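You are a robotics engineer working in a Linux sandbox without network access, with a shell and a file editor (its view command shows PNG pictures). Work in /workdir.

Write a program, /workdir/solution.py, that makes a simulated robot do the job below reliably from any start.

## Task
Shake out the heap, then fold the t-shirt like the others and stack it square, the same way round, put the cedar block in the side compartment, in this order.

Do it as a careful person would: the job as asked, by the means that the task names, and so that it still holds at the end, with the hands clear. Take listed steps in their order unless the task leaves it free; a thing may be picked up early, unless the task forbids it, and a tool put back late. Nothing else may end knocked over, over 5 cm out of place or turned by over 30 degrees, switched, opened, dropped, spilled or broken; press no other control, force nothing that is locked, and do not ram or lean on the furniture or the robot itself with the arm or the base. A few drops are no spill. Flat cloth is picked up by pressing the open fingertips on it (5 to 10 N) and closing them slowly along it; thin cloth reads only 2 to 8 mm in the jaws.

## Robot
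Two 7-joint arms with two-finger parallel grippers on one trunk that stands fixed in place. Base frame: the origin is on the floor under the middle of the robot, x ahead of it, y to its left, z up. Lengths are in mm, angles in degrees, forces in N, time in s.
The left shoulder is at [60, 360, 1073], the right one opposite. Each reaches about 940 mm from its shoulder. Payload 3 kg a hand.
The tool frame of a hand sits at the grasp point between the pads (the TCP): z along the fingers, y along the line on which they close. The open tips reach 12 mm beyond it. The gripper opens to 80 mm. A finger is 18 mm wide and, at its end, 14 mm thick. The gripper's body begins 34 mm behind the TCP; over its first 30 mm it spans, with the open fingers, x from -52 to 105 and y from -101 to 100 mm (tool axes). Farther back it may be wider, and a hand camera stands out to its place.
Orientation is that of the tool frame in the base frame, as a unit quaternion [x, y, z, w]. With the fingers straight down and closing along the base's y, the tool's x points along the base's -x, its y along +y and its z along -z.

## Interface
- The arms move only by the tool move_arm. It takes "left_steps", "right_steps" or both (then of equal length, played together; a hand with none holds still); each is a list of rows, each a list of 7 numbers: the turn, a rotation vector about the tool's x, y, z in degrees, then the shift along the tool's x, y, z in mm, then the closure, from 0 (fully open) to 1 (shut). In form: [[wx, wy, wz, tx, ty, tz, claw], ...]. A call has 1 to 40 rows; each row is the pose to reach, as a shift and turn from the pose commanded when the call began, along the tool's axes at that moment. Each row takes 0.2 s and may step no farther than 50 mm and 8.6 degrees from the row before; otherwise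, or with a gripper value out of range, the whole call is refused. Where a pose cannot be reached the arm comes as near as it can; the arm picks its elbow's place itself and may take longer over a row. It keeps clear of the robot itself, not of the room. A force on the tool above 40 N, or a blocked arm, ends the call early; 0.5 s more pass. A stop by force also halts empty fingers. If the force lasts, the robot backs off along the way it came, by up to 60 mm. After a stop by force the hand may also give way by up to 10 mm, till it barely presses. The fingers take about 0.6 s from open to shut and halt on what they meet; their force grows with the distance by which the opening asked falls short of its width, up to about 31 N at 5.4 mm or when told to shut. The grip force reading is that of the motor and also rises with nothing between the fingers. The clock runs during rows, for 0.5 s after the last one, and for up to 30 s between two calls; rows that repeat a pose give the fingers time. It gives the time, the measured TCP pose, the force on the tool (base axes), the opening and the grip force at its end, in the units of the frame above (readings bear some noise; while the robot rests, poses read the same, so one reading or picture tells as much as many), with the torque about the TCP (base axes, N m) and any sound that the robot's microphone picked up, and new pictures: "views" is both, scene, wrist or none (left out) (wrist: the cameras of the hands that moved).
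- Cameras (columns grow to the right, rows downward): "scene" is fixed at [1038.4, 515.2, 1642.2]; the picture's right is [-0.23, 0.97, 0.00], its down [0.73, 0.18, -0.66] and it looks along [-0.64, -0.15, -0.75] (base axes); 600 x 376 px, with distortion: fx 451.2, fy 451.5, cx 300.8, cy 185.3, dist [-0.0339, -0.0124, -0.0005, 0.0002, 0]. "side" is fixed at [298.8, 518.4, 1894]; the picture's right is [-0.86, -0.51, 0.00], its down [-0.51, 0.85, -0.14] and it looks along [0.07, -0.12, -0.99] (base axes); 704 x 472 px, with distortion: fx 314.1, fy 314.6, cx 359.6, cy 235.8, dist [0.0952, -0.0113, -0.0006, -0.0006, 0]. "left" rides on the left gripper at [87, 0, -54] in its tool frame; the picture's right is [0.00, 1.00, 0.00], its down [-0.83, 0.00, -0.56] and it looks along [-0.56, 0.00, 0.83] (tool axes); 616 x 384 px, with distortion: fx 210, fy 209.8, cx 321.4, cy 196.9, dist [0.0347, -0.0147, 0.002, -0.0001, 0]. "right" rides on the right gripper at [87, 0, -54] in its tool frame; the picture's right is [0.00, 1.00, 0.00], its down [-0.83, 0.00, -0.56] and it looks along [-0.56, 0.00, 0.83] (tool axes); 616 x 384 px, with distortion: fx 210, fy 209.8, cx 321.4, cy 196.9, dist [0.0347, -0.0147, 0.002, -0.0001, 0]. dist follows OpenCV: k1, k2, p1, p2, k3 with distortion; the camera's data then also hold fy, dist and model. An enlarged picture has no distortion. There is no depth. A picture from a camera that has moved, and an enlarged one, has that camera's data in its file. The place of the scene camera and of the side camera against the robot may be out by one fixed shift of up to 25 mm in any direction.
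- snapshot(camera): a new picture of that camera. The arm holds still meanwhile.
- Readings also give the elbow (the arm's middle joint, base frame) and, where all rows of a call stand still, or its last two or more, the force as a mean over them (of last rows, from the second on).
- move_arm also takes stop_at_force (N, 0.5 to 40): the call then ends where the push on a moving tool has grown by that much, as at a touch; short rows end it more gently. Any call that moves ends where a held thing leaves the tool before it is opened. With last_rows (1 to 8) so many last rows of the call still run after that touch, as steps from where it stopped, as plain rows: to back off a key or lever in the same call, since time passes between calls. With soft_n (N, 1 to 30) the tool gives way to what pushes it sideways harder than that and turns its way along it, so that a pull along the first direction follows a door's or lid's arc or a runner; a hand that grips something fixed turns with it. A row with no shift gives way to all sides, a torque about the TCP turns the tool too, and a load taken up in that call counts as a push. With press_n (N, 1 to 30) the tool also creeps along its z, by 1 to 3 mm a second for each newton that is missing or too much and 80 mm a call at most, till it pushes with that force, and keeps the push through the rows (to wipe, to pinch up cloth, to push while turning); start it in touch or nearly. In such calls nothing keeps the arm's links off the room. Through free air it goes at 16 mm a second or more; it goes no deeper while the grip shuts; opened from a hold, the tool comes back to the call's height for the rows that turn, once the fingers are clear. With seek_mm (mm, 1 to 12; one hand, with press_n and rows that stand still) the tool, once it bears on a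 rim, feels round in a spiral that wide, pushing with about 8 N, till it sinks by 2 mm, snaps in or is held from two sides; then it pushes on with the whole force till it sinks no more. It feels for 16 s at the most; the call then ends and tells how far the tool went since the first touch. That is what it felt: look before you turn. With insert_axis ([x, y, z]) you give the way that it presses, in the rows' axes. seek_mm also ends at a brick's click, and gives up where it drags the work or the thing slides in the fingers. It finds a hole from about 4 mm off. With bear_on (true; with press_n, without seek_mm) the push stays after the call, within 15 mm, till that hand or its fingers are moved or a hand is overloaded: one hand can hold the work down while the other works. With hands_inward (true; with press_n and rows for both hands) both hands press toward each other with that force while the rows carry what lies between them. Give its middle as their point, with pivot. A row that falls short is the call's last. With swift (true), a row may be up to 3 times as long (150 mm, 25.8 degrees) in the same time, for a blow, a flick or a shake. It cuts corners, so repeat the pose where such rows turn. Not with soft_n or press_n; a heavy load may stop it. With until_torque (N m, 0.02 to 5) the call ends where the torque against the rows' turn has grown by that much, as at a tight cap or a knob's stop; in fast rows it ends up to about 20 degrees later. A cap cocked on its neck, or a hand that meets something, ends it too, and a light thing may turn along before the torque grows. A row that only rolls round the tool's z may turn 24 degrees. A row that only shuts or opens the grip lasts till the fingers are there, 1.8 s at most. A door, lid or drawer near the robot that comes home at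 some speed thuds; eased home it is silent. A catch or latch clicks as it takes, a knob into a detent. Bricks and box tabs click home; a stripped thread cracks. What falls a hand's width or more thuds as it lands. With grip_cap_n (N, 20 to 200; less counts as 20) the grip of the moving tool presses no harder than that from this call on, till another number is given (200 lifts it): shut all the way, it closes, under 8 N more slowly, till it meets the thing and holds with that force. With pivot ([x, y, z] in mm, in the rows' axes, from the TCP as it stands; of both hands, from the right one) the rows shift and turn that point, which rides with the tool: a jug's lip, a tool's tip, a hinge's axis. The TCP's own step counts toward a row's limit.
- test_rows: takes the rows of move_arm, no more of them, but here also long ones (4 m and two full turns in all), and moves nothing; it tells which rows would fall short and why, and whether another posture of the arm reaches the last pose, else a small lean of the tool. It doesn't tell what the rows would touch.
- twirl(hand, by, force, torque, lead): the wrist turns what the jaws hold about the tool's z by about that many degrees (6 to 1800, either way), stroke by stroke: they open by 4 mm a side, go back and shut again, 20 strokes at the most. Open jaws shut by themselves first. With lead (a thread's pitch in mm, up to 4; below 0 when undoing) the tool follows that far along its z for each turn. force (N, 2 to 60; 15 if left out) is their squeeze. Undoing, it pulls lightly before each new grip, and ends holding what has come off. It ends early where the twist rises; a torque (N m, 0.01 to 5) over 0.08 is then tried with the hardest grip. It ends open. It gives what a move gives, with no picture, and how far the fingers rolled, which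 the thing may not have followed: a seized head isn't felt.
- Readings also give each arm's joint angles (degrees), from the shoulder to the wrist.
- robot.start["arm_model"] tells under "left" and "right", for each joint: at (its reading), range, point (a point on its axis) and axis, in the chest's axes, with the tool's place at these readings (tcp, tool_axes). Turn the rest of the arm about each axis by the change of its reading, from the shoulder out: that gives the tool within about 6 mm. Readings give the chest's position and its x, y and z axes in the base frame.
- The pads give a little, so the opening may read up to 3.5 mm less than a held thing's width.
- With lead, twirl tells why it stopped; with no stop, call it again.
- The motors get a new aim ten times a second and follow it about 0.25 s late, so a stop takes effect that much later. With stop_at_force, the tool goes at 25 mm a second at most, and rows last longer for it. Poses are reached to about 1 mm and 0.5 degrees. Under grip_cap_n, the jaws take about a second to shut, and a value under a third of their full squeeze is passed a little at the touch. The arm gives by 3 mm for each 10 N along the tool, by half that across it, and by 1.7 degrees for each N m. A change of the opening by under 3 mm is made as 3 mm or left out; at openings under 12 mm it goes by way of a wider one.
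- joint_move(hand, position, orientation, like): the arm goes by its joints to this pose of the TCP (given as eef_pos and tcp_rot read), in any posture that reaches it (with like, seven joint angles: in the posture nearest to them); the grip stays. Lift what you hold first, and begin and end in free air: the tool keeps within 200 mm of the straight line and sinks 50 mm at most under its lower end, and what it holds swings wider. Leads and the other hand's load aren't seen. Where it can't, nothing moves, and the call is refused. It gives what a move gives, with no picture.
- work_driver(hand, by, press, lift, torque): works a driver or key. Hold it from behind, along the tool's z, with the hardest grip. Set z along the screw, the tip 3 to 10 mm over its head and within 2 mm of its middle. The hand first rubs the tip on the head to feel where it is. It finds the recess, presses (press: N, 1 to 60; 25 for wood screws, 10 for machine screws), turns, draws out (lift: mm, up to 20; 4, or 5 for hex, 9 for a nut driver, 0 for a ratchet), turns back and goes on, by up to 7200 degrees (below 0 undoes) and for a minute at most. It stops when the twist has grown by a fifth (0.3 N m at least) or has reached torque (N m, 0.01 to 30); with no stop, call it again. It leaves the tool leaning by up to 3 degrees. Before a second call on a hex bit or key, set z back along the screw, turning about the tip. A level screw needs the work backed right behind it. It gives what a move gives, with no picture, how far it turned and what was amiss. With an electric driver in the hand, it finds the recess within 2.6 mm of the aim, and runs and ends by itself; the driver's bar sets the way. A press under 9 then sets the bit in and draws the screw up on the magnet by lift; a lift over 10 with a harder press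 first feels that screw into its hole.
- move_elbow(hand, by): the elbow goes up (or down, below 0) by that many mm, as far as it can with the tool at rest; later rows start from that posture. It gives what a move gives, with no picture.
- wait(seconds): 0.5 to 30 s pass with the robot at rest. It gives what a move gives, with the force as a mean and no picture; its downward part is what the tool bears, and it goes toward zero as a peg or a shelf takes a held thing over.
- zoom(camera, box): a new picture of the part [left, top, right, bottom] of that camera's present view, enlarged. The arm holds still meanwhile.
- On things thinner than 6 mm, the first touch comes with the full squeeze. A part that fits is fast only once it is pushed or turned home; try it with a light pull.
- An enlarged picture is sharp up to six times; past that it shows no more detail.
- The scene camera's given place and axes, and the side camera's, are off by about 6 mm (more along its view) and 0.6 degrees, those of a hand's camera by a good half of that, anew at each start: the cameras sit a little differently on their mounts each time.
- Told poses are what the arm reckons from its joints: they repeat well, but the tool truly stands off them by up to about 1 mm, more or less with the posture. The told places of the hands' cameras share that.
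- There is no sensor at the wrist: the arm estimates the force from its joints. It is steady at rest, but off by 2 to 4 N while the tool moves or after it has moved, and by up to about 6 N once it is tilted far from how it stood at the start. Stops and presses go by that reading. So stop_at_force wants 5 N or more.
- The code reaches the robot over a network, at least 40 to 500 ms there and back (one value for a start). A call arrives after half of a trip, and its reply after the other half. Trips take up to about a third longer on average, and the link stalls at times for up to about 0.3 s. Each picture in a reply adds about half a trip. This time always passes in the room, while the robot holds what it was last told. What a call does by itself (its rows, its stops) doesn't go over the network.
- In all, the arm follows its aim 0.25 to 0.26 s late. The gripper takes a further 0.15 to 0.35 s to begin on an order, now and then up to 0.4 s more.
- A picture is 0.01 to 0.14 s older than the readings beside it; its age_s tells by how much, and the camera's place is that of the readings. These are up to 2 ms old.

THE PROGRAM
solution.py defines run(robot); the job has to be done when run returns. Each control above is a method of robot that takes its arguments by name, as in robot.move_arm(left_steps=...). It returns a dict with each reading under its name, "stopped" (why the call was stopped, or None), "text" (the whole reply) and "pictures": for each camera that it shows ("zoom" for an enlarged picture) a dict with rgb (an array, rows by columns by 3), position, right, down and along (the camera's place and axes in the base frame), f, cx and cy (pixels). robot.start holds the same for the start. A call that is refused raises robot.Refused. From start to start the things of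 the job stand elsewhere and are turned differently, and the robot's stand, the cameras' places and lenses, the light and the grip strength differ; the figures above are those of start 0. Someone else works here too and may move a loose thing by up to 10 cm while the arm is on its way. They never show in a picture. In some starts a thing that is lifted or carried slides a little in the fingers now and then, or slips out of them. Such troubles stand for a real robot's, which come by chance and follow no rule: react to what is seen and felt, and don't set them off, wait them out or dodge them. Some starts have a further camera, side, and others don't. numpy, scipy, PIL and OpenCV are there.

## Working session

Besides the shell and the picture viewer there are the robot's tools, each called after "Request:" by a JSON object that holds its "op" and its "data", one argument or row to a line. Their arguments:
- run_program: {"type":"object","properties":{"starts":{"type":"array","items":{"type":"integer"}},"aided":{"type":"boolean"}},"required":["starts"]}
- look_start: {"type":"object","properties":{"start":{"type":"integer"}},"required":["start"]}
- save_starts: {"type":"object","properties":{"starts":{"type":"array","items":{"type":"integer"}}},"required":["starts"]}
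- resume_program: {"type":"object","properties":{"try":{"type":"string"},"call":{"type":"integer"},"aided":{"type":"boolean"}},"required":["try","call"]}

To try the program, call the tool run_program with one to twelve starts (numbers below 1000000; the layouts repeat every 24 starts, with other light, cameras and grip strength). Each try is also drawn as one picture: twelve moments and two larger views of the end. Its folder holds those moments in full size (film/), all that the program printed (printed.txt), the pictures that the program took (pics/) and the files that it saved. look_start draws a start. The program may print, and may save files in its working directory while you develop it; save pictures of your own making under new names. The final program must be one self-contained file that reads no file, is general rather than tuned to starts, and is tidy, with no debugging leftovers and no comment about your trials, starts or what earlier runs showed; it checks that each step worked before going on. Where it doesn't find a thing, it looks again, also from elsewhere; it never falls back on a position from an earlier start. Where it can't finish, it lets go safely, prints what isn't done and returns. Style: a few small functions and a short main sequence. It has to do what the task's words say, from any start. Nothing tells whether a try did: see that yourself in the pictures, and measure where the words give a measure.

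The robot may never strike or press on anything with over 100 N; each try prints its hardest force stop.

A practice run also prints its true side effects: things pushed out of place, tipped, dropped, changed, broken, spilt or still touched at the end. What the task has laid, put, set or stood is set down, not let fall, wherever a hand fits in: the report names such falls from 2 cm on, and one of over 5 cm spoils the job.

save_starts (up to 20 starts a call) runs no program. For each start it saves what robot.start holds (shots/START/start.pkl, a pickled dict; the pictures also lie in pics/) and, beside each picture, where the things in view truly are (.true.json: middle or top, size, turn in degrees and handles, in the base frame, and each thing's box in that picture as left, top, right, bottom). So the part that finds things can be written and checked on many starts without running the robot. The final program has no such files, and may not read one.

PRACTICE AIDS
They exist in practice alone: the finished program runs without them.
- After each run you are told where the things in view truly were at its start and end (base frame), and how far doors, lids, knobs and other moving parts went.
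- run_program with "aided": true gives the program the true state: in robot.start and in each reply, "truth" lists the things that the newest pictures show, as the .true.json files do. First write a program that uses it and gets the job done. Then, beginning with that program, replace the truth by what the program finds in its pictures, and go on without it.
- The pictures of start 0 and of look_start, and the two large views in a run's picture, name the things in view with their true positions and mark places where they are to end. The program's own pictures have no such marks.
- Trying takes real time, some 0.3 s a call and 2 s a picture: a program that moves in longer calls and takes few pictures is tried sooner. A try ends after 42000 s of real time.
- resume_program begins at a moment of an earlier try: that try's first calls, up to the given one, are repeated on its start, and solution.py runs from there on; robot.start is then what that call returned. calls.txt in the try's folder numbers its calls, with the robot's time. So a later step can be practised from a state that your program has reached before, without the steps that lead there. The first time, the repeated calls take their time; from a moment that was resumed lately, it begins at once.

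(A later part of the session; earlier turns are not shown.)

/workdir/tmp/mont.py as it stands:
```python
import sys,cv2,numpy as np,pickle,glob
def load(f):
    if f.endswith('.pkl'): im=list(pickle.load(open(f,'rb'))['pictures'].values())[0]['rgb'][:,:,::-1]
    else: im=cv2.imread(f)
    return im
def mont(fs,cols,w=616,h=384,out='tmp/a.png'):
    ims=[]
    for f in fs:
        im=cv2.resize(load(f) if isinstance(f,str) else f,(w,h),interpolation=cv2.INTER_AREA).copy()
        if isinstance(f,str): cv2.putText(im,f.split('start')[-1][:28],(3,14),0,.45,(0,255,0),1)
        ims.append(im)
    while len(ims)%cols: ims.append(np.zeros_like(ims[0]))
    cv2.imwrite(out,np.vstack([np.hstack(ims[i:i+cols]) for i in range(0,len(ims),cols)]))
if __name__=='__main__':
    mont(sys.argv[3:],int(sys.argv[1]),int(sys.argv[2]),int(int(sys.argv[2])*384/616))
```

```bash
cd /workdir && for n in 168 169 170 171 172 173 176 177 178 179 181 183; do echo "== $n"; grep -E "^(taut|flat|AGAIN|STACK|stack|collar|strip|END)" runs/019_start$n/log.txt | cut -c1-130 | sed -e 's/\[.  File.*//' | tr '\n' '|' | cut -c1-1500; echo; done
```

```text
== 168
taut 325 453|taut 390 429|flat 0.36 [359.1 570.4  90. ]|AGAIN the shirt does not lie flat |taut 354 444|taut 390 429|AGAIN both hem corners came up together |taut 385 476|taut 390 432|flat 0.74 [439.1 575.4  84. ]|AGAIN the shirt does not lie flat |AGAIN the shirt is not where it was ['    ~~~~~~~~~^^^^^^^^^^^^^^^^^^^^^^^^', '    cloth = Cloth(bench.look(site, 200, level, hand|AGAIN no yellow shirt is to be seen |AGAIN no yellow shirt is to be seen |AGAIN no yellow shirt is to be seen |AGAIN no yellow shirt is to be seen |AGAIN no yellow shirt is to be seen |AGAIN no yellow shirt is to be seen |END t_down(bench, *grab_heap(bench))|

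== 169
taut 421 509|taut 322 364|flat 0.86 [648.1 175.2  54. ]|taut 335 380|strip [653.1 112.7  33.8] neck [226.1  -3.9] 4 [[-85, -85, -82, -81, -80, -79, -76], [81, 82, 81, 81, 81, 83, 81]]|stack [-114.2  -90.9] [116.5 101.4] [230.7 192.4] misfit 7 bulge 14 [[-75, -74, -77, -78, -88], [83, 88, 92, 99, 95]]|collar -5|STACK OK 274.1|AGAIN forced ['Traceback (most recent call last):', '    return inspect_stack(bench, pile)', "    raise Failure('forced')"]|taut 390 412|taut 390 430|AGAIN both hem corners came up together |taut 401 400|taut 390 430|AGAIN both hem corners came up together |taut 431 509|taut 323 385|flat 0.83 [673.5 175.6  48. ]|taut 347 374|strip [652.6 111.4  32.9] neck [226.    1.4] 1 [[-80, -83, -81, -82, -83, -81, -78], [83, 84, 83, 82, 80, 82, 81]]|stack [-114.3 -106.4] [115.6 101.3] [230.  207.7] misfit 19 bulge 17 [[-78, -83, -93, -104, -83], [85, 86, 93, 99, 95]]|collar 7|AGAIN the folded shirt does not sit square on the pile |END Traceback (most recent call last):|

== 170
taut 417 509|taut 331 415|flat 0.88 [727.8 161.8  90. ]|taut 334 403|strip [685.9  40.4  17. ] neck [226.    1.6] 11 [[0, -70, -74, -92, -101, -103, -100], [0, 41, 92, 92, 93, 94, 92]]|AGAIN the sides are not folded evenly ['Traceback (most recent call last):', '    fold = inspect_strip(bench, strip)', '    raise |taut 340 437|taut 390 429|AGAIN both hem corners came up together |taut 298 387|taut 377 399|AGAIN both hem corners came up together |taut 385 501|taut 278 354|flat 0.36 [717.8 186.8  90. ]|AGAIN the shirt does not lie flat |taut 358 480|taut 390 429|flat 0.62 [702.8 196.8  96. ]|AGAIN the shirt does not lie flat |END Traceback (most recent call last):|

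== 171
taut 341 508|AGAIN stopped in row 4 (left hand): the held thing left the tool; the commanded pose is now the measured one |taut 393 487|taut 274 377|flat 0.8 [346.4 584.7 105. ]|taut 260 363|strip [619.4 110.5  43.5] neck [226.1  -3.7] -7 [[0, 0, 0, -78, -77, -78, -68], [0, 0, 0, 78, 71, 67, 70]]|stack [-124.1 -132.7] [109.   63.6] [233.1 196.3] misfit 38 bulge 18 [[-90, -103, -127, -123, -91], [60, 56, 56, 62, 59]]|collar -38|AGAIN the folded shirt does not sit square on the pile |taut 366 506|taut 312 413|flat 0.83 [341.7 609.8  93. ]|AGAIN the hem does not lie flat |taut 360 500|taut 296 396|flat 0.88 [356.7 584.8 102. ]|taut 337 401|strip [617.4 109.   40.7] neck [226.5  -8.8] -11 [[0, 0, 0, -80, -78, -75, -69], [0, 0, 0, 79, 74, 75, 78]]|AGAIN stopped in row 1 (right hand): the arm was blocked; the commanded pose is now the measured one |END  h in HANDS}, thickness=4)|

== 172
taut 397 494|taut 311 366|flat 0.88 [705.  164.1  90. ]|taut 328 375|strip [664.7  32.8  17.8] neck [226.    2.2] 11 [[-74, -67, -73, -83, -83, -81, -77], [-32, 84, 88, 83, 82, 83, 84]]|stack [-115.1 -101.4] [130.9 100.3] [246.  201.6] misfit 17 bulge 26 [[-72, -74, -75, -97, -92], [89, 92, 95, 98, 76]]|collar -65|AGAIN the folded shirt does not sit square on the pile |taut 401 500|taut 311 343|flat 0.91 [720.  169.1  87. ]|AGAIN the fingers caught no cloth |taut 395 429|taut 390 430|AGAIN both hem corners came up together |END Traceback (most recent call last):|

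== 173
taut 257 324|taut 315 332|AGAIN both hem corners came up together |taut 409 493|taut 284 344|flat 0.89 [742.4 209.8  75. ]|AGAIN the shirt lies the wrong way round |taut 392 504|taut 276 356|flat 0.42 [702.4 244.8  90. ]|AGAIN the shirt does not lie flat |taut 365 490|taut 274 330|flat 0.37 [687.4 234.8  75. ]|AGAIN the shirt does not lie flat |taut 375 498|taut 316 413|flat 0.82 [707.4 199.8 165. ]|AGAIN the collar does not show ['                      ~~~~~~~~~~~~^^^^^^^', '    neck = cloth.neck(place(site, 205))', '    raise|END Traceback (most recent call last):|

== 176
taut 414 509|taut 330 402|flat 0.85 [590.1 469.9  84. ]|taut 356 397|strip [ 520.9 -195.    69.1] neck [226.1   3.2] -1 [[-56, -62, -74, -86, -95, -97, -88], [88, 96, 91, 86, 85, 85, 87]]|AGAIN a finger came down on something hard ['    ~~~~~^^^^^^^^^^^^^^^^^^^^^^^^^^^^^^^^^^^^^^^^^^^^^^^^^^^^^^^^^^^^^^^^^^^^^^^^^^^^|taut 319 422|taut 390 425|AGAIN both hem corners came up together |taut 417 467|taut 390 430|flat 0.53 [520.1 504.9 294. ]|AGAIN the shirt does not lie flat |taut 317 489|taut 309 362|flat 0.87 [565.1 444.9 261. ]|AGAIN the shirt lies the wrong way round |END Traceback (most recent call last):|

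== 177
taut 398 509|taut 313 386|flat 0.83 [689.7 231.1  84. ]|taut 363 401|strip [677.7  87.5  16.1] neck [226.   -1.3] 13 [[-68, -76, -82, -86, -95, -98, -97], [0, 92, 89, 86, 83, 82, 89]]|stack [-133.1 -113.7] [108.4 100.5] [241.5 214.2] misfit 25 bulge 13 [[-89, -101, -108, -107, -68], [96, 87, 86, 84, 63]]|AGAIN the collar does not show |taut 345 476|taut 390 430|flat 0.39 [624.6 236.6 108. ]|AGAIN the shirt does not lie flat |taut 356 483|taut 390 430|flat 0.51 [644.6 236.6 102. ]|AGAIN the shirt does not lie flat |taut 351 487|taut 291 361|flat 0.47 [684.6 266.6 180. ]|AGAIN the shirt does not lie flat |END Traceback (most recent call last):|

== 178
taut 368 480|taut 390 431|flat 0.43 [656.1 204.6 300. ]|AGAIN the shirt does not lie flat |taut 392 488|taut 326 407|flat 0.85 [711.1 169.6 180. ]|AGAIN the shirt lies the wrong way round |taut 351 478|taut 390 429|flat 0.72 [741.1 159.6 171. ]|AGAIN the shirt does not lie flat |taut 366 508|taut 295 351|flat 0.74 [721.1 194.6  81. ]|AGAIN the shirt does not lie flat |taut 381 456|taut 390 431|flat 0.48 [621.1 199.6 111. ]|AGAIN the shirt does not lie flat |END Traceback (most recent call last):|

== 179
taut 399 507|taut 315 384|flat 0.84 [692.2 -67.3  96. ]|taut 350 394|strip [ 675.9 -134.1   69.5] neck [226.1   4.6] 0 [[-59, -63, -72, -91, -94, -96, -93], [93, 91, 91, 91, 87, 87, 86]]|stack [-117.3 -116.3] [122.7 101.1] [240.  217.4] misfit 28 bulge 18 [[-88, -92, -104, -114, -87], [97, 94, 92, 91, 79]]|collar -8|AGAIN the folded shirt does not sit square on the pile |taut 325 362|taut 354 371|AGAIN both hem corners came up together |taut 382 509|taut 324 386|flat 0.82 [682.2 -67.3  96. ]|taut 351 391|strip [ 672.6 -140.5   69.2] neck [226.2   4.8] -2 [[-73, -78, -79, -81, -82, -83, -81], [91, 91, 89, 81, 76, 78, 81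]]|stack [-120.1  -94.7] [112.7 109.8] [232.8 204.5] misfit 16 bulge 10 [[-79, -83, -89, -91, -92], [96, 97, 106, 103, 89]]|collar 7|STACK OK 663.5|

== 181
taut 377 486|AGAIN stopped in row 4 (left hand): the held thing left the tool; the commanded pose is now the measured one |taut 366 490|taut 310 390|flat 0.9 [560.6 471.1  81. ]|taut 348 377|strip [ 503.4 -194.9   68.6] neck [226.   -0.1] -3 [[-82, -84, -80, -78, -79, -79, -77], [80, 86, 81, 78, 76, 76, 78]]|AGAIN an arm could not get where it was to go |AGAIN an arm could not get where it was to go |taut 354 483|taut 390 432|flat 0.71 [605.6 446.1  72. ]|AGAIN the shirt does not lie flat |taut 318 378|taut 369 385|AGAIN both hem corners came up together |END Traceback (most recent call last):|

== 183
taut 386 414|taut 390 429|AGAIN both hem corners came up together |taut 409 509|taut 308 367|flat 0.83 [663.  105.1  78. ]|taut 355 386|strip [656.9  42.9  31.9] neck [226.    0.2] 3 [[-78, -82, -83, -83, -81, -79, -74], [79, 86, 85, 83, 82, 83, 84]]|stack [-114.4  -96.1] [120.2 100.3] [234.6 196.4] misfit 7 bulge 7 [[-81, -84, -91, -91, -87], [89, 94, 99, 97, 94]]|collar -11|STACK OK 373.7|
```

```bash
cd /workdir && cat tmp/v3.py tmp/tp.py tmp/hs.py tmp/hg.py tmp/sc2.py tmp/tr.py
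```

```text
from lib import *
run=sys.argv[1]; key=sys.argv[2]; W=int(sys.argv[3]); cols=int(sys.argv[4])
lv,half={'flat':(6,330),'strip':(12,260),'stack':(60,170),'tip':(8,260)}[key.split()[0]]
ims=[]
for name,pic,t,l in shots(run,key,1,[int(a) for a in sys.argv[5:]] or None):
    plan=Plan(pic,pic['position']+pic['along']*((pic['position'][2]-TABLE-lv)/-pic['along'][2]),700,4); c=plan.xy[largest(plan.yellow,3)].mean(0)
    v=View(pic,above(c,lv),half,W,name)
    if t:
        for k,q in enumerate(t['own_corners']): cv2.putText(v.im,'HHSS'[k]+str(k),tuple(int(a) for a in v.px(q)),0,.4,(255,0,0),1)
        v.truth(t)
    if key.startswith('tip'):
        q=[float(a) for a in re.search(r'\[(.*?)\]',l)[1].split()]; v.dot(q,(0,0,255),6); v.text(l[:9])
    if key=='flat': v.text(l[:9])
    ims.append(cv2.resize(v.im,(W,W)))
while len(ims)%cols: ims.append(0*ims[0])
cv2.imwrite('tmp/a.png',np.vstack([np.hstack(ims[i:i+cols]) for i in range(0,len(ims),cols)])); print(len(ims))
from lib import *
# first tip pinch close-ups with the finger places
ims=[]
for spec in sys.argv[1:]:
    run,n=spec.split(':')[:2]; k=int((spec.split(':')+[0])[2]); d=f'runs/{run}_start{n}'; L=open(d+'/log.txt').read().splitlines()
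    i=[i for i,l in enumerate(L) if l.startswith('tip')][k]
    z=[int(m[1]) for l in L[:i] if (m:=re.match(r'  #(\d+) (zoom|snapshot)',l))][-1]
    r=pickle.load(open(glob.glob(f'{d}/{z:03d}_*.pkl')[0],'rb')); pic=list(r['pictures'].values())[0]
    t=next((t for t in r.get('truth') or [] if t['name']=='yellow t-shirt'),None)
    q=np.array([float(a) for a in re.search(r'\[(.*?)\]',L[i])[1].split()])
    g=next(l for l in L[i:] if re.search(r' o(\d|1\d)\.\d ',l) and (' R[' if 'right' in L[i] else ' L[') in l)
    m=re.search(r'([LR])\[(.*?)\].* o([\d.]+) j\[(.*?)\]',g); p=np.array(m[2].split(),float); h={'L':'left','R':'right'}[m[1]]
    yaw=azimuth(h,p)+SIDE[h]*float(m[4].split()[6])
    v=View(pic,above(q,8),110,400,spec+' o'+m[3]+' '+next((l for l in L[i:] if l.startswith('taut')),''))
    s=np.array([*q,yaw])
    for sg in(1,-1): v.line(places(s,[(-9,20*sg),(9,20*sg),(9,34*sg),(-9,34*sg)]),(0,0,255),True)
    if t:
        for k,c in enumerate(t['own_corners']): cv2.putText(v.im,'HHSS'[k]+str(k)+f' {c[2]-780:.0f}',tuple(int(a) for a in v.px(c)),0,.4,(255,0,0),1)
        v.truth(t)
    ims.append(cv2.resize(v.im,(400,400)))
while len(ims)%4: ims.append(0*ims[0])
cv2.imwrite('tmp/a.png',np.vstack([np.hstack(ims[i:i+4]) for i in range(0,len(ims),4)]))
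from lib import *
def T(l):
    v=[float(x) for x in re.findall(r'-?\d+\.?\d*',l.split('None' if 'None' in l else ('right' if 'right' in l else 'left'))[1])]
    return np.array(v[:15]).reshape(5,3) if len(v)>=15 else None
def hands(l): return [np.array(x.split(),float) for x in re.findall(r'[LR]\[(.*?)\]',l)]
for run in sys.argv[1:]:
  for d in sorted(glob.glob(f'runs/{run}_start*')):
    n=int(d.split('start')[1]); L=open(d+'/log.txt').read().split('\n')
    for i,l in enumerate(L):
      if l.startswith('stack'):
        s=max(j for j in range(i) if L[j].startswith('strip'))
        mv=[j for j in range(s,i) if 'move_arm None' in L[j] and len(hands(L[j+1]))==2][-4:]
        pin=max(j for j in range(s,mv[0]) if len(hands(L[j]))==2)
        print(run,n,re.findall(r' o([\d.]+)',L[pin]),l[6:75])
        a,b=hands(L[pin]); fr=np.array([*(a+b)[:2]/2,heading(a-b)-90]); t=T(L[s-1])
        f=lambda fr,t:' '.join(k+str(np.int32([*spot_of(fr,p),p[2]-780])) for k,p in zip(('H0','H1','S2','S3','N'),t))
        print('   strip',f(fr,t))
        for j in mv[2:]:
            a,b=hands(L[j+1]); fr=np.array([*(a+b)[:2]/2,heading(a-b)-90]); print('   ',int(a[2]-780),int(b[2]-780),int(norm(a-b)),f(fr,T(L[j])))
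from lib import *
from o1 import frame
def T(l):
    v=[float(x) for x in re.findall(r'-?\d+\.?\d*',l.split('None' if 'None' in l else ('right' if 'right' in l else 'left'))[1])]
    return np.array(v[:15]).reshape(5,3) if len(v)>=15 else None
for run in sys.argv[1:]:
  for d in sorted(glob.glob(f'runs/{run}_start*')):
    n=int(d.split('start')[1]); L=open(d+'/log.txt').read().split('\n')
    try:
        i0=next(i for i,l in enumerate(L) if l.startswith('site')) 
        t0=next(T(l) for l in L if re.match(r'  #\d+ zoom',l) and T(l) is not None)
        g=next(i for i,l in enumerate(L) if re.search(r' o(\d|1\d)\.\d ',l))
        m=re.search(r'([LR])\[(.*?)\].* o([\d.]+) j\[(.*?)\]',L[g]); p=np.array(m[2].split(),float); h={'L':'left','R':'right'}[m[1]]
        yaw=azimuth(h,p)+SIDE[h]*float(m[4].split()[6])
        fr=np.array([*t0[0,:2],heading(t0[4]-t0[3])]); 
        ts=[(i,T(l)) for i,l in enumerate(L) if i>g and 'move_arm None' in l and T(l) is not None]
        hang=ts[1][1][:,2]; tip=next(i for i,l in enumerate(L) if l.startswith('tip'))
        lay=next(T(l) for l in L[tip::-1] if 'zoom' in l)
        nx=[t for i,t in ts if i>tip][0]
        site=[l for l in L[:tip] if l.startswith('site')][-1]; hd=float(re.search(r'\[(.*?)\]',site)[1].split()[2])
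        print(run,n,frame(n)[0],m[1],'spot',np.int32(spot_of(fr,p)),'yaw',int(wrap(yaw-fr[2])),'o',m[3],'hang',np.int32(1350-hang),'trail',int(wrap(hd-azimuth(h,np.array(re.search(r'\[(.*?)\]',site)[1].split(),float))+yaw-fr[2])),'H0H1',int(norm(lay[0]-lay[1])),'| 2nd',np.int32(1346-nx[:,2]),'|',[l.split()[2] for l in L if l.startswith('taut')][:2],next((l[:9] for l in L if l.startswith('flat')),''))
    except Exception as e: print(run,n,'--',repr(e)[:50])
# scene crops by call number: sc2.py run cols half start:call,call ...
from sc import *
def scenes(run,n):
    L=open(f'runs/{run}_start{n}/log.txt').read().split('\n'); fs=sorted(glob.glob(f'runs/{run}_start{n}/pics/*_scene.png'))[1:]
    cs=[(int(re.match(r'  #(\d+)',l)[1]),l) for l in L if re.match(r'  #\d+ move_arm None',l)]
    return {c:(f,l) for (c,l),f in zip(cs,fs)}
if __name__=='__main__':
    run=sys.argv[1]; ims=[]; cols=int(sys.argv[2]); half=int(sys.argv[3]); w=1900//cols
    for a in sys.argv[4:]:
        n,cs=a.split(':'); S=scenes(run,n)
        for c in cs.split(','):
            f,l=S[int(c)]; im=crop(f,half=half,w=w); cv2.putText(im,'#'+c,(3,34),0,.6,(0,255,255),1); ims.append(im)
    while len(ims)%cols: ims.append(0*ims[0])
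    cv2.imwrite('tmp/a.png',np.vstack([np.hstack(ims[i:i+cols]) for i in range(0,len(ims),cols)]))
# compact truth trace: tr.py run start from to
import sys,re
run,n,a,b=sys.argv[1],sys.argv[2],int(sys.argv[3]),int(sys.argv[4]); cur=0; T=''
for l in open(f'/workdir/runs/{run}_start{n}/log.txt'):
    m=re.match(r'  #(\d+) ',l)
    if m: cur=int(m[1])
    if not a<=cur<=b: continue
    if m and re.match(r'  #\d+ (move_arm|zoom)',l):
        v=re.findall(r'-?\d+\.?\d*',l.split(' ',4)[4] if 'None' not in l else l.split('None')[1])
        if len(v)>=15:
            v=[int(float(x)) for x in v]; T=' '.join(f'{k}({v[3*i]},{v[3*i+1]},{v[3*i+2]-780})' for i,k in enumerate(('H0','H1','S2','S3','N')))
            if 'zoom' in l: print(f'#{cur} zoom',T); T=''
    elif m and (T or ' 8 ' in l[:32] or 'stopped' in l or 'short' in l):
        hs=re.findall(r'([LR])\[\s*(-?\d+)\s+(-?\d+)\s+(-?\d+)\].*? o([\d.]+)',l)
        if not re.search(r'\) 8 ',l) or not T: print(f'#{cur}',' '.join(f'{h}({x},{y},{int(z)-780})o{o}' for h,x,y,z,o in hs),'|',T,(l[l.index('stopped'):][:60].strip() if 'stopped' in l else ''))
        T=''
    elif not m and not l.startswith(('PRINT','site','blocks','band','elbow')): print(l[:80].rstrip())
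```

```bash
cd /workdir && ls runs | sed 's/_start.*//' | uniq -c | tr '\n' ' '; for r in 012 013 014 015 016 018; do for d in runs/${r}_start*; do echo -n "${d#runs/} "; grep -E "^(taut|flat|AGAIN|STACK|stack)" $d/log.txt | sed -E -e 's/^taut [0-9]+ /t/' -e 's/^(flat [0-9.]+).*/\1/' -e 's/^AGAIN (.{0,22}).*/X:\1/' -e 's/^stack.*(misfit [0-9]+ bulge [0-9]+).*/\1/' | tr '\n' ' ' | cut -c1-230; echo; done; done
```

```text
      1 004       1 005       4 006      12 007       1 008       1 009       1 010       1 011      12 012       1 013      12 014       1 015      12 016       1 017      12 018      12 019 012_start101 
012_start102 
012_start104 
012_start107 
012_start110 
012_start111 
012_start112 
012_start118 
012_start96 
012_start97 
012_start98 
012_start99 
013_start1 
014_start101 t519 t412 flat 0.88 t402 stack [-126.  113. -135.  114.] 244 238 -12 fill 0.74 collar 0.055 [88.1  6.5] 20.0 

014_start102 t519 t415 flat 0.88 t408 

014_start104 t500 t407 flat 0.87 

014_start107 
014_start110 t519 t407 flat 0.84 t375 stack [-129.  110. -117.  111.] 229 231 18 fill 0.76 collar 0.032 [87.3 29.3] 20.0 

014_start111 t486 t382 flat 0.65 t465 t408 flat 0.42 t459 t428 flat 0.27 t441 t352 flat 0.64 

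014_start112 t518 t399 flat 0.86 t361 

014_start118 t518 t420 flat 0.79 t367 stack [-119.  109.  -66.  109.] 228 175 1 fill 0.8 collar 0.036 [83.6 32.9] 4.0 

014_start96 t518 t429 flat 0.62 t519 t435 flat 0.59 t519 t418 flat 0.65 t519 t416 flat 0.35 

014_start97 t514 t415 flat 0.89 t412 

014_start98 t514 

014_start99 t519 t407 flat 0.41 

015_start1 
016_start120 t492 t384 flat 0.87 

016_start121 
016_start122 t507 t378 flat 0.88 

016_start124 t509 t381 flat 0.86 t410 stack [-114.  115.  -95.  108.] 229 204 -1 fill 0.91 [[-89, -92, -89, -93, -91], [99, 95, 98, 103, 103]] 

016_start125 t507 

016_start126 t496 t359 flat 0.87 t399 stack [-111.  118. -103.  111.] 228 214 1 fill 0.89 [[-93, -96, -97, -98, -101], [95, 94, 99, 106, 105]] 

016_start128 t508 t396 flat 0.88 t392 

016_start130 t509 t384 flat 0.92 t406 stack [-115.  114. -104.  109.] 220 215 -5 fill 0.85 [[-89, -84, -93, -102, -92], [92, 98, 98, 102, 107]] 

016_start131 t509 t399 flat 0.88 t401 stack [-111.  128. -100.  104.] 238 203 2 fill 0.86 [[-97, -95, -97, -96, -94], [87, 90, 100, 101, 100]] 

016_start134 t508 t383 flat 0.84 t509 t370 flat 0.57 

016_start135 t431 t343 flat 0.69 

016_start139 t495 t363 flat 0.89 t401 stack [-106.  126. -121.  115.] 227 237 5 fill 0.81 [[-73, -91, -105, -114, -114], [101, 97, 104, 112, 104]] 

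018_start144 t400 X:an arm could not get w t467 t418 flat 0.72 X:the shirt does not lie t485 t354 flat 0.56 X:the shirt does not lie X:the edge of the shirt  

018_start145 t510 t362 flat 0.89 t396 misfit 8 bulge 5 

018_start146 t510 t388 flat 0.89 t400 misfit 10 bulge 12 

018_start147 t494 t360 flat 0.9 t398 X:the sides are not fold X:the shirt is not where X:the fingers caught no  X:the fingers caught no  X:the fingers caught no  X:the fingers caught no  X:the fingers caught no  X:the fingers caught no  X:the 

018_start148 t498 t401 flat 0.83 t409 misfit 47 bulge 14 X:the folded shirt does  t493 t347 flat 0.36 X:the shirt does not lie t492 t374 flat 0.45 X:the shirt does not lie 

018_start149 
018_start152 t438 X:an arm could not get w X:stopped in row 21 (lef t488 t351 flat 0.53 X:the shirt does not lie t454 X:an arm could not get w X:the shirt is not where X:stopped in row 2 (righ X:stopped in row 2 (righ X:stopped in row 2 (righ 

018_start153 t508 t376 flat 0.86 t421 misfit 32 bulge 11 X:the collar does not sh t428 X:an arm could not get w t474 t380 flat 0.72 X:the shirt does not lie 

018_start155 t496 t383 flat 0.86 t410 misfit 15 bulge 8 

018_start157 t500 t411 flat 0.78 t417 X:the sides are not fold t474 t342 flat 0.72 X:the shirt does not lie t481 t365 flat 0.71 X:the shirt does not lie 

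018_start159 t504 t373 flat 0.89 t411 misfit 18 bulge 18 X:the folded shirt does  t433 X:the hands hold the shi X:stopped in row 4 (righ t510 t421 flat 0.81 X:the collar does not sh 

018_start167 t510 t389 flat 0.88 t414 misfit 50 bulge 32 X:the collar does not sh t509 t380 flat 0.81 t400 misfit 13 bulge 10 
```

```bash
cd /workdir && python3 tmp/v3.py 019 flat 380 5 2>&1 | tail -3
```

```text
35
```

View /workdir/tmp/a.png

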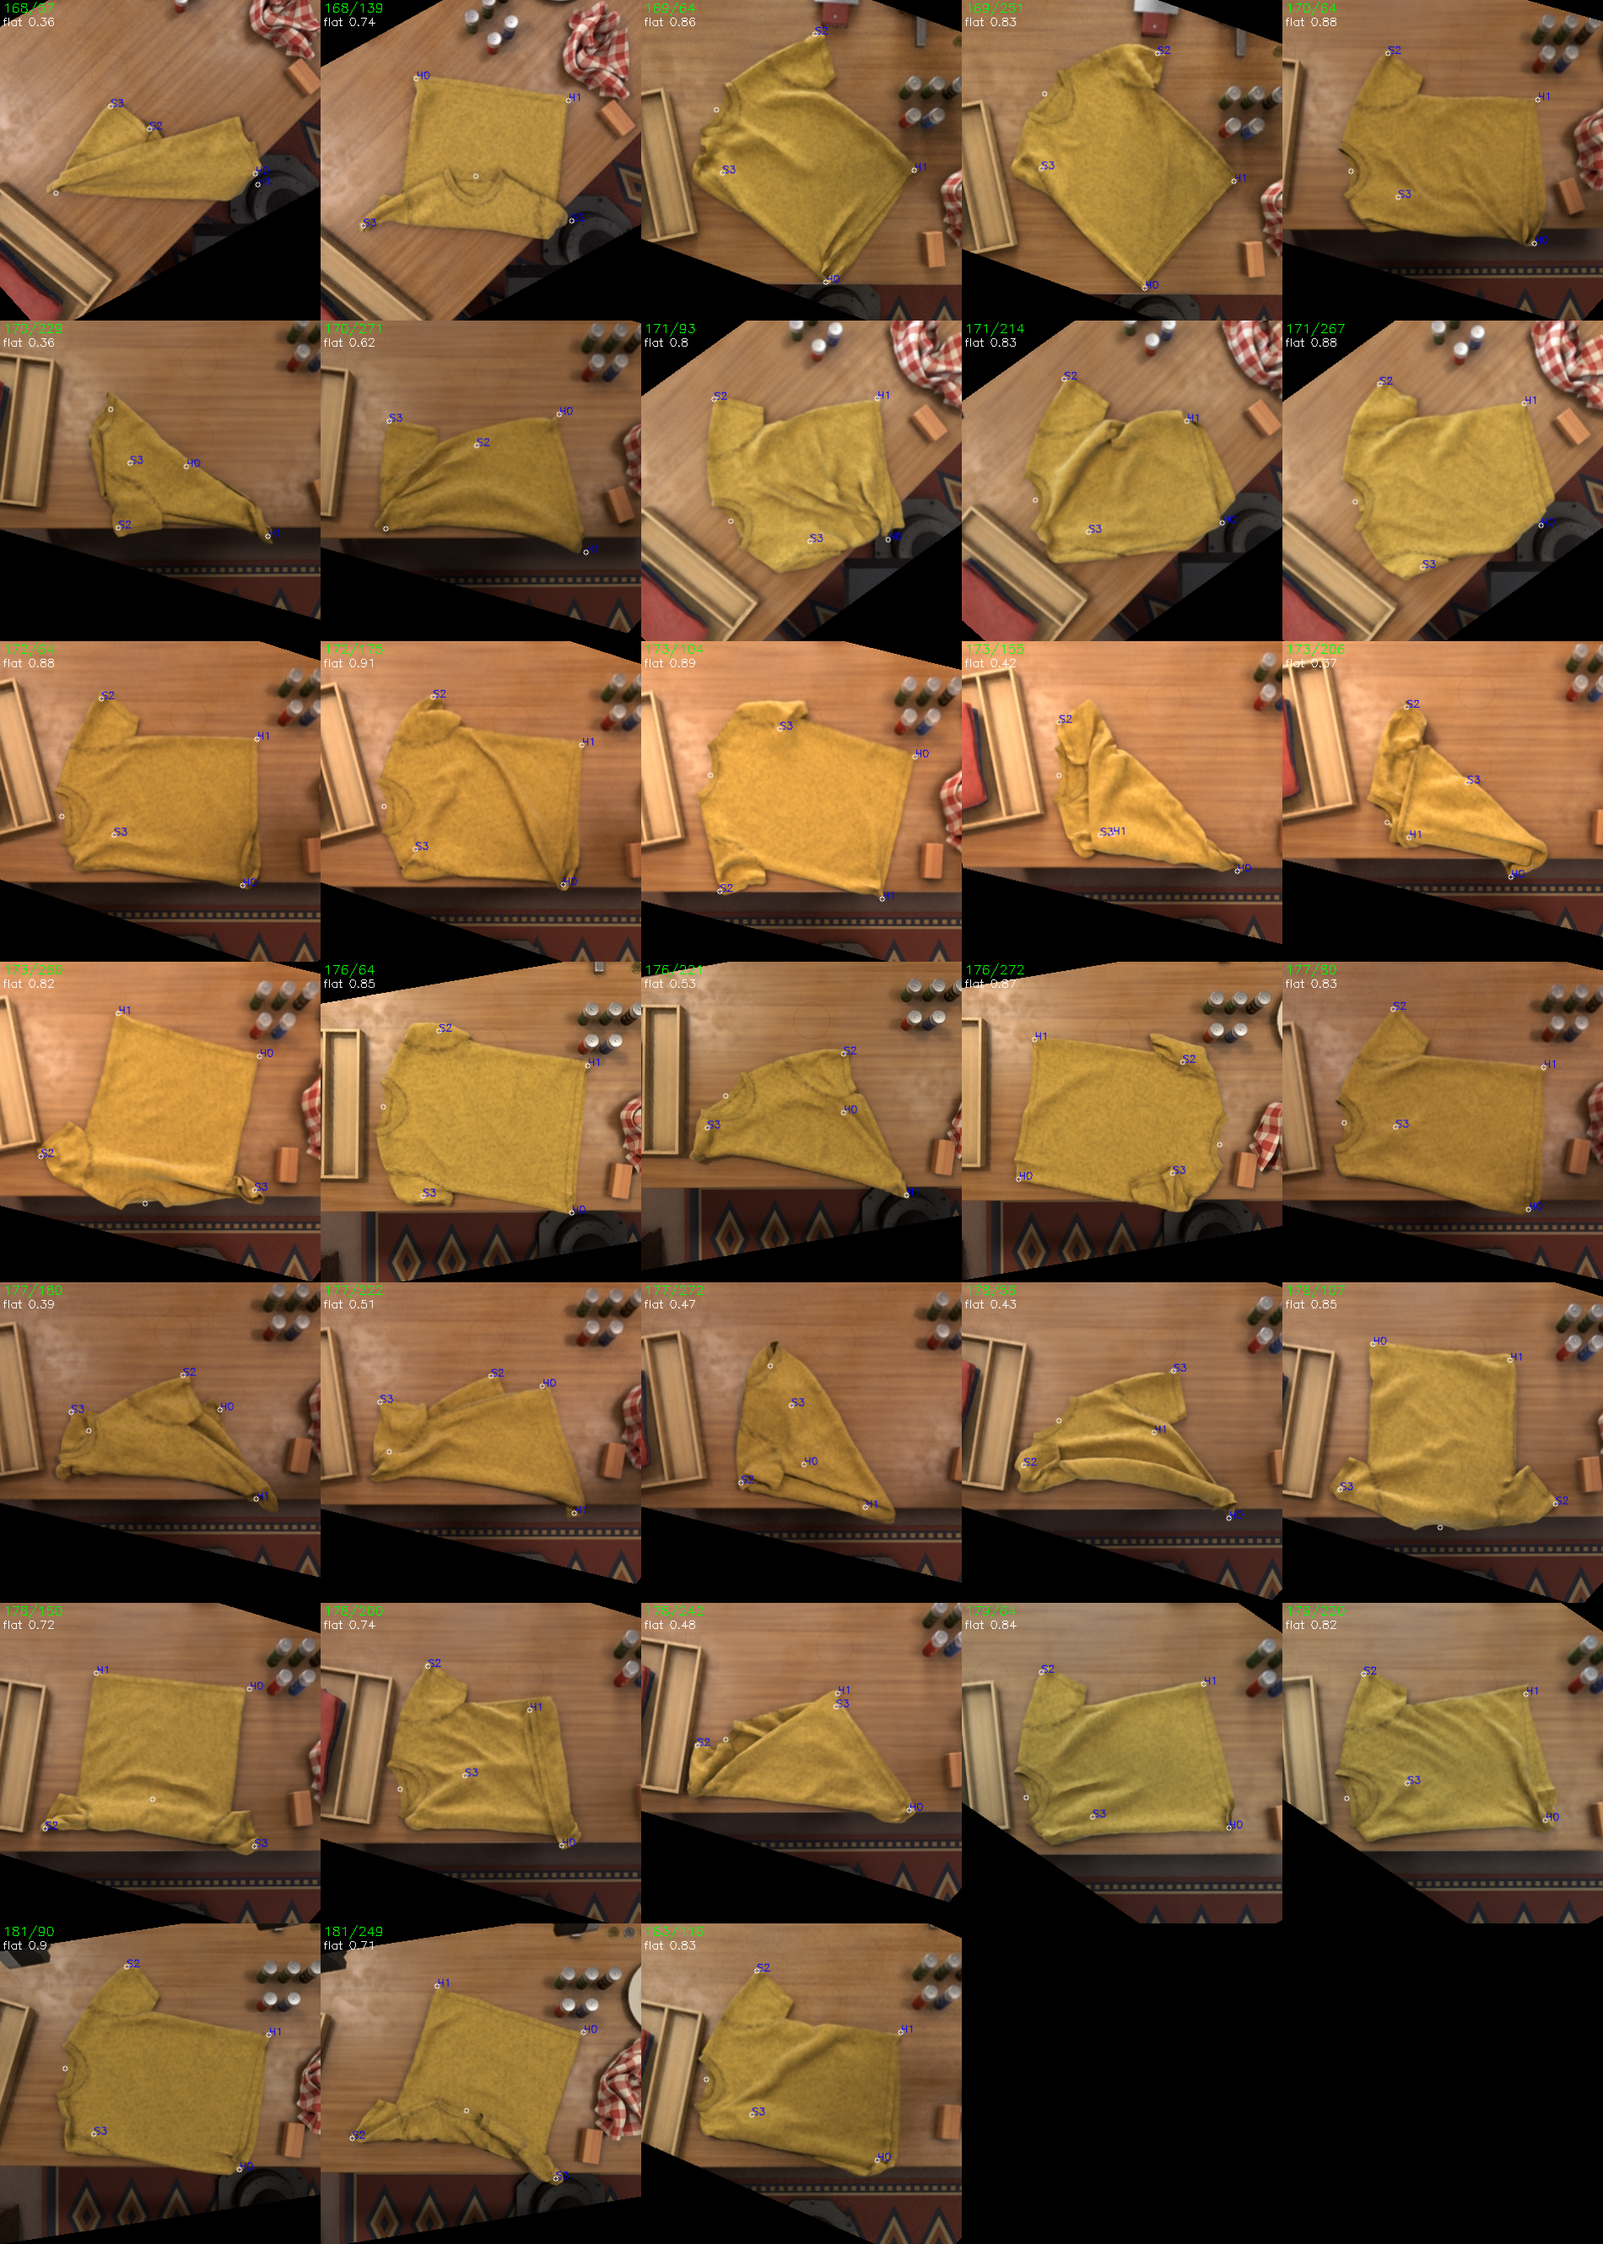

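```bash
cd /workdir && python3 tmp/v3.py 019 strip 400 4 2>&1 | tail -1; cp tmp/a.png tmp/b.png; python3 tmp/v3.py 019 stack 400 4 2>&1 | tail -1
```

```text
12
8
```

View /workdir/tmp/b.png

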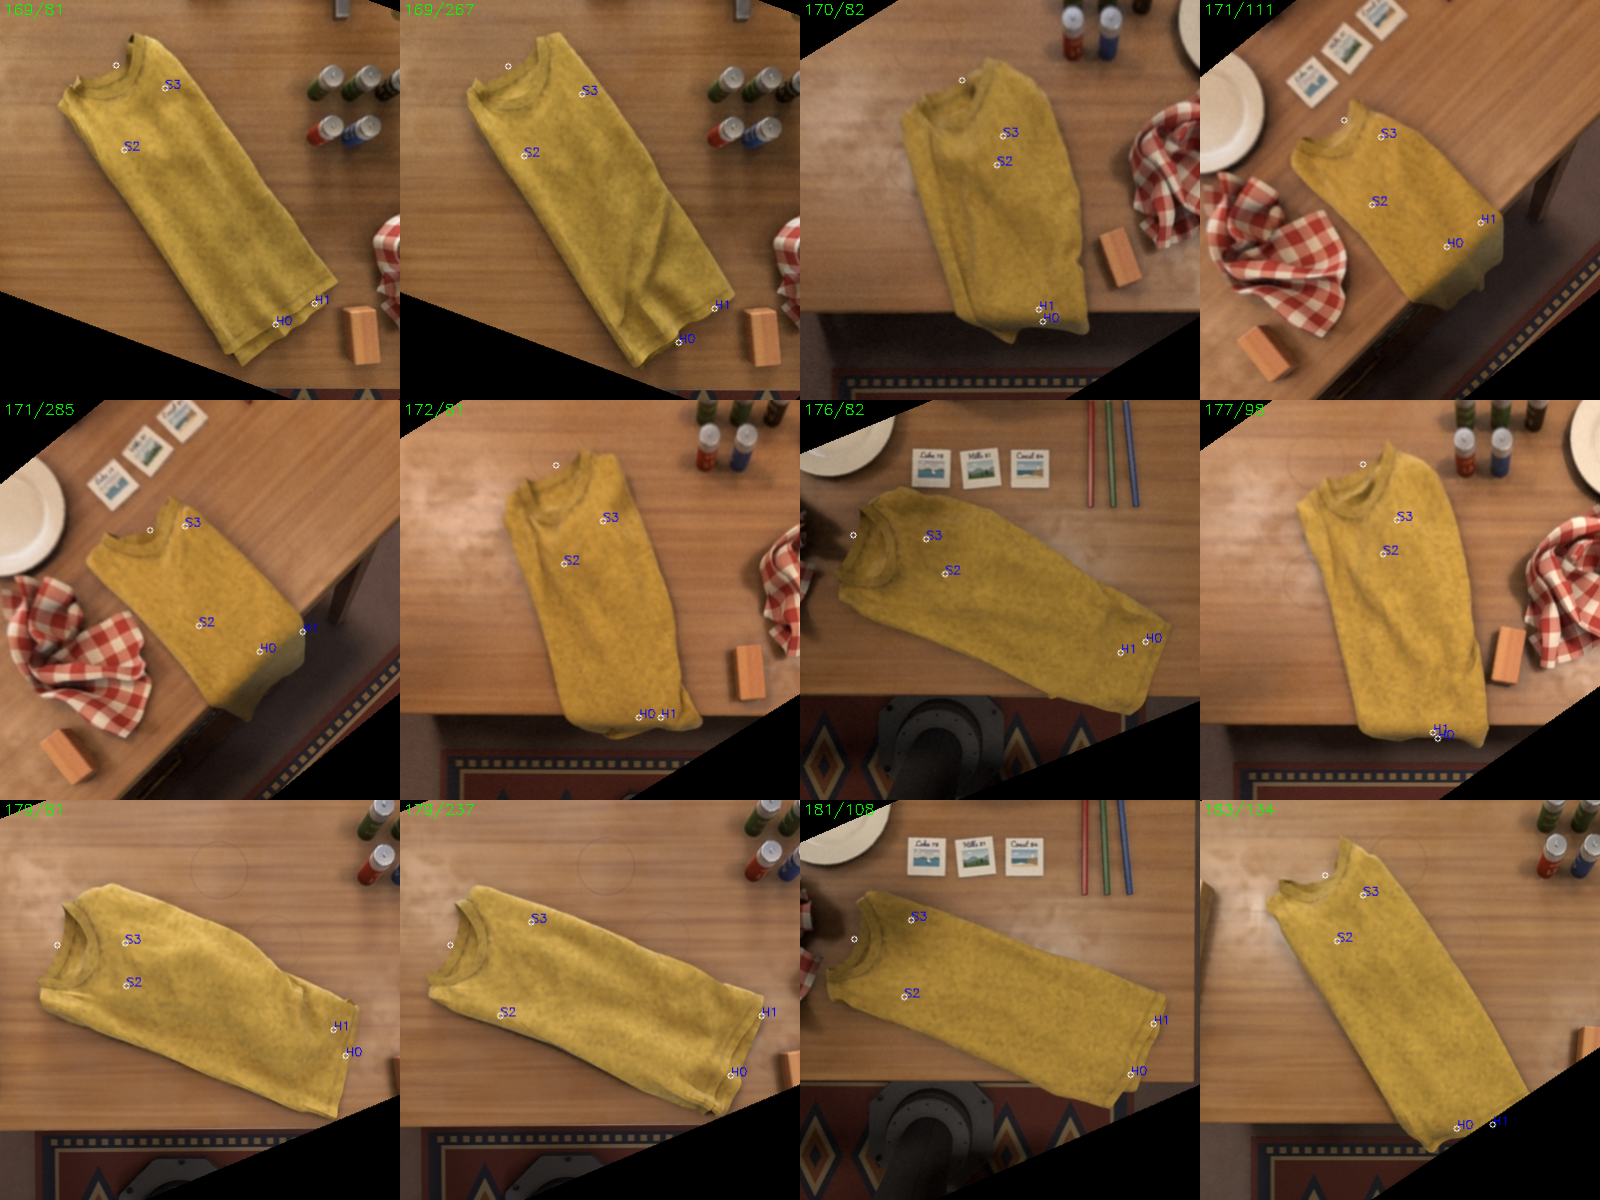

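View /workdir/tmp/a.png

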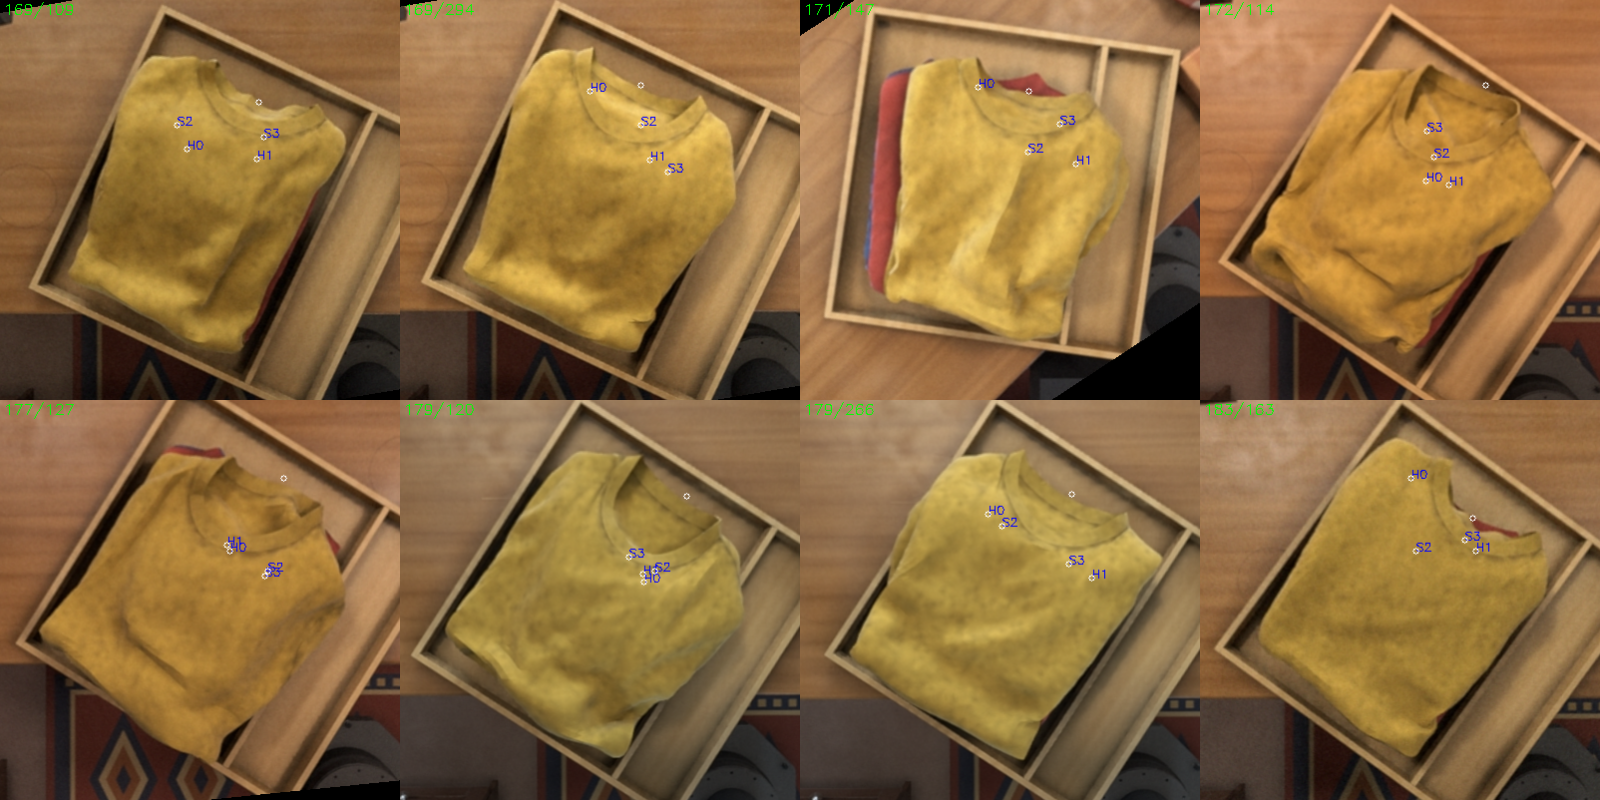

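```bash
cd /workdir && for d in runs/019_start171 runs/019_start183 runs/019_start169 runs/018_start153 runs/016_start131 runs/017_start11 runs/015_start1 runs/013_start1; do echo -n "$d: "; grep -oE "t=[0-9.]+ \([0-9]+\)" $d/log.txt | awk 'NR%18==1{printf "%s ", $0} {l=$0} END{print l}'; done; cat tmp/lib.py tmp/sc.py; ls runs/019_start170 | head -50 | tr '\n' ' '
```

```text
runs/019_start171: t=2.5 (10) t=69.2 (1589) t=127.6 (3518) t=184.3 (5463) t=236.3 (7295) t=291.5 (8526) t=337.4 (8993) t=391.3 (10413) t=444.6 (12716) t=500.1 (14341) t=546.9 (15311) t=604.8 (16150) t=657.9 (17391) t=708.6 (18147) t=760.8 (19584) t=811.4 (21408) t=835.0 (21561)
runs/019_start183: t=1.8 (7) t=57.1 (1332) t=101.7 (2681) t=154.3 (4137) t=201.1 (5698) t=242.9 (7775) t=285.6 (8704) t=327.9 (9146) t=385.0 (10765) t=392.1 (10802)
runs/019_start169: t=2.7 (9) t=66.0 (1339) t=119.5 (2994) t=175.5 (4422) t=219.6 (5194) t=279.0 (7141) t=331.8 (8617) t=387.6 (10495) t=440.8 (12453) t=494.1 (14001) t=552.7 (15318) t=606.6 (16359) t=655.6 (17359) t=710.7 (18106) t=768.0 (20077) t=797.3 (20716)
runs/018_start153: t=1.9 (8) t=54.6 (1441) t=103.5 (2759) t=152.8 (3812) t=200.3 (4538) t=245.7 (6229) t=285.5 (6977) t=338.6 (8028) t=374.4 (8767) t=431.1 (10093) t=474.5 (11183) t=510.5 (11380)
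runs/016_start131: t=2.9 (14) t=76.9 (2383) t=118.8 (3823) t=168.9 (4909) t=211.0 (5391) t=266.7 (6726) t=309.4 (6937) t=361.5 (7080) t=398.9 (7217)
runs/017_start11: t=1.6 (8) t=32.7 (124) t=66.8 (231) t=81.0 (271)
runs/015_start1: 
runs/013_start1: t=4.0 (13) t=45.1 (180) t=68.0 (283)
import sys,re,glob,pickle,os; sys.path[:0]=['/workdir','/workdir/tmp']; os.chdir('/workdir')
exec(open('dev/core.py').read()); exec(open('dev/see.py').read())
np.set_printoptions(precision=1, suppress=True, linewidth=200)
def note(*a): pass
from mont import mont
def shots(run,key,back,starts=None):
    for d in sorted(glob.glob(f'runs/{run}_start*')):
        n=int(d.split('start')[1])
        if starts and n not in starts: continue
        z=[]
        for l in open(d+'/log.txt'):
            m=re.match(r'  #(\d+) (zoom|snapshot)',l)
            if m: z.append(int(m[1]))
            if l.startswith(key):
                r=pickle.load(open(glob.glob(f'{d}/{z[-back]:03d}_*.pkl')[0],'rb'))
                t=next((t for t in r.get('truth') or [] if t['name']=='yellow t-shirt'),None)
                yield f'{n}/{z[-back]}',list(r['pictures'].values())[0],t,l
class View:
    def __init__(s,pic,c,half,w,name=''):
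        s.p=Plan(pic,c,half,2*half/w); s.im=np.ascontiguousarray(np.uint8(s.p.rgb[...,::-1]*s.p.seen[...,None])[::-1,::-1].swapaxes(0,1)[...].swapaxes(0,1).swapaxes(0,1)); s.w=s.im.shape[0]
        cv2.putText(s.im,name,(3,14),0,.5,(0,255,0),1)
    def px(s,q): a=(np.array(q)[...,:2]-s.p.xy[0,0])/s.p.cell; return np.int32(np.round(s.w-1-a[...,::-1]))
    def dot(s,q,col=(255,0,0),r=4): cv2.circle(s.im,s.px(q),r,col,1)
    def line(s,q,col=(255,0,0),closed=False): cv2.polylines(s.im,[s.px(q)],closed,col,1)
    def text(s,t,y=30): cv2.putText(s.im,t,(3,y),0,.45,(255,255,255),1)
    def truth(s,t):
        for q in t['own_corners']+[t['neck']]: s.dot(q,(255,255,255),3)
# crops of scene pictures round a 3-D point
from lib import *
import json
def load(f):
    j=json.load(open(f[:-4]+'.json')); j={k:(np.array(v) if isinstance(v,list) else v) for k,v in j.items()}; j['rgb']=cv2.imread(f)[...,::-1]; return j
def crop(f,c=None,half=70,w=360):
    p=load(f)
    if c is None:
        r,g,b=np.moveaxis(np.float32(p['rgb'])+6,-1,0); m=largest((np.log(g*g/r/b)>.28)&(r>=g)&(r>40),1); q=np.argwhere(m); u=(q.min(0)+q.max(0))[::-1]/2 if len(q) else (300,188)
    else: u=project(p,c)
    M=np.float32([[w/2/half,0,w/2-u[0]*w/2/half],[0,w/2/half,w/2-u[1]*w/2/half]])
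    im=cv2.warpAffine(np.ascontiguousarray(p['rgb'][...,::-1]),M,(w,w),flags=cv2.INTER_CUBIC); cv2.putText(im,f.split('start')[1][:3]+'/'+os.path.basename(f)[:3],(3,14),0,.5,(0,255,0),1); return im
if __name__=='__main__':
    run=sys.argv[1]; ims=[]
    for n in sys.argv[2:]:
        L=open(f'runs/{run}_start{n}/log.txt').read().split('\n'); fs=sorted(glob.glob(f'runs/{run}_start{n}/pics/*_scene.png'))[1:]
        sc=[i for i,l in enumerate(L) if re.match(r'  #\d+ move_arm None',l)]
        st=[i for i,l in enumerate(L) if l.startswith('stack')][-1]; k=len([i for i in sc if i<st])
        ims+=[crop(f) for f in fs[k-4:k]]+[crop(f,half=55) for f in fs[k:k+1]]
    mont(ims,5,360,360)
001_left.pkl 002_right.pkl 006_left.pkl 007_right.pkl 009_left.pkl 010_right.pkl 012_left.pkl 013_right.pkl 014_leftz.pkl 016_rightz.pkl 028_rightz.pkl 037_leftz.pkl 050_leftz.pkl 064_leftz.pkl 065_leftz.pkl 082_rightz.pkl 085_leftz.pkl 097_rightz.pkl 109_rightz.pkl 118_leftz.pkl 137_leftz.pkl 149_rightz.pkl 158_leftz.pkl 177_leftz.pkl 189_rightz.pkl 202_leftz.pkl 215_leftz.pkl 229_leftz.pkl 231_leftz.pkl 243_rightz.pkl 252_leftz.pkl 271_leftz.pkl calls.txt film film.png log.txt pics printed.txt solution.py 
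```

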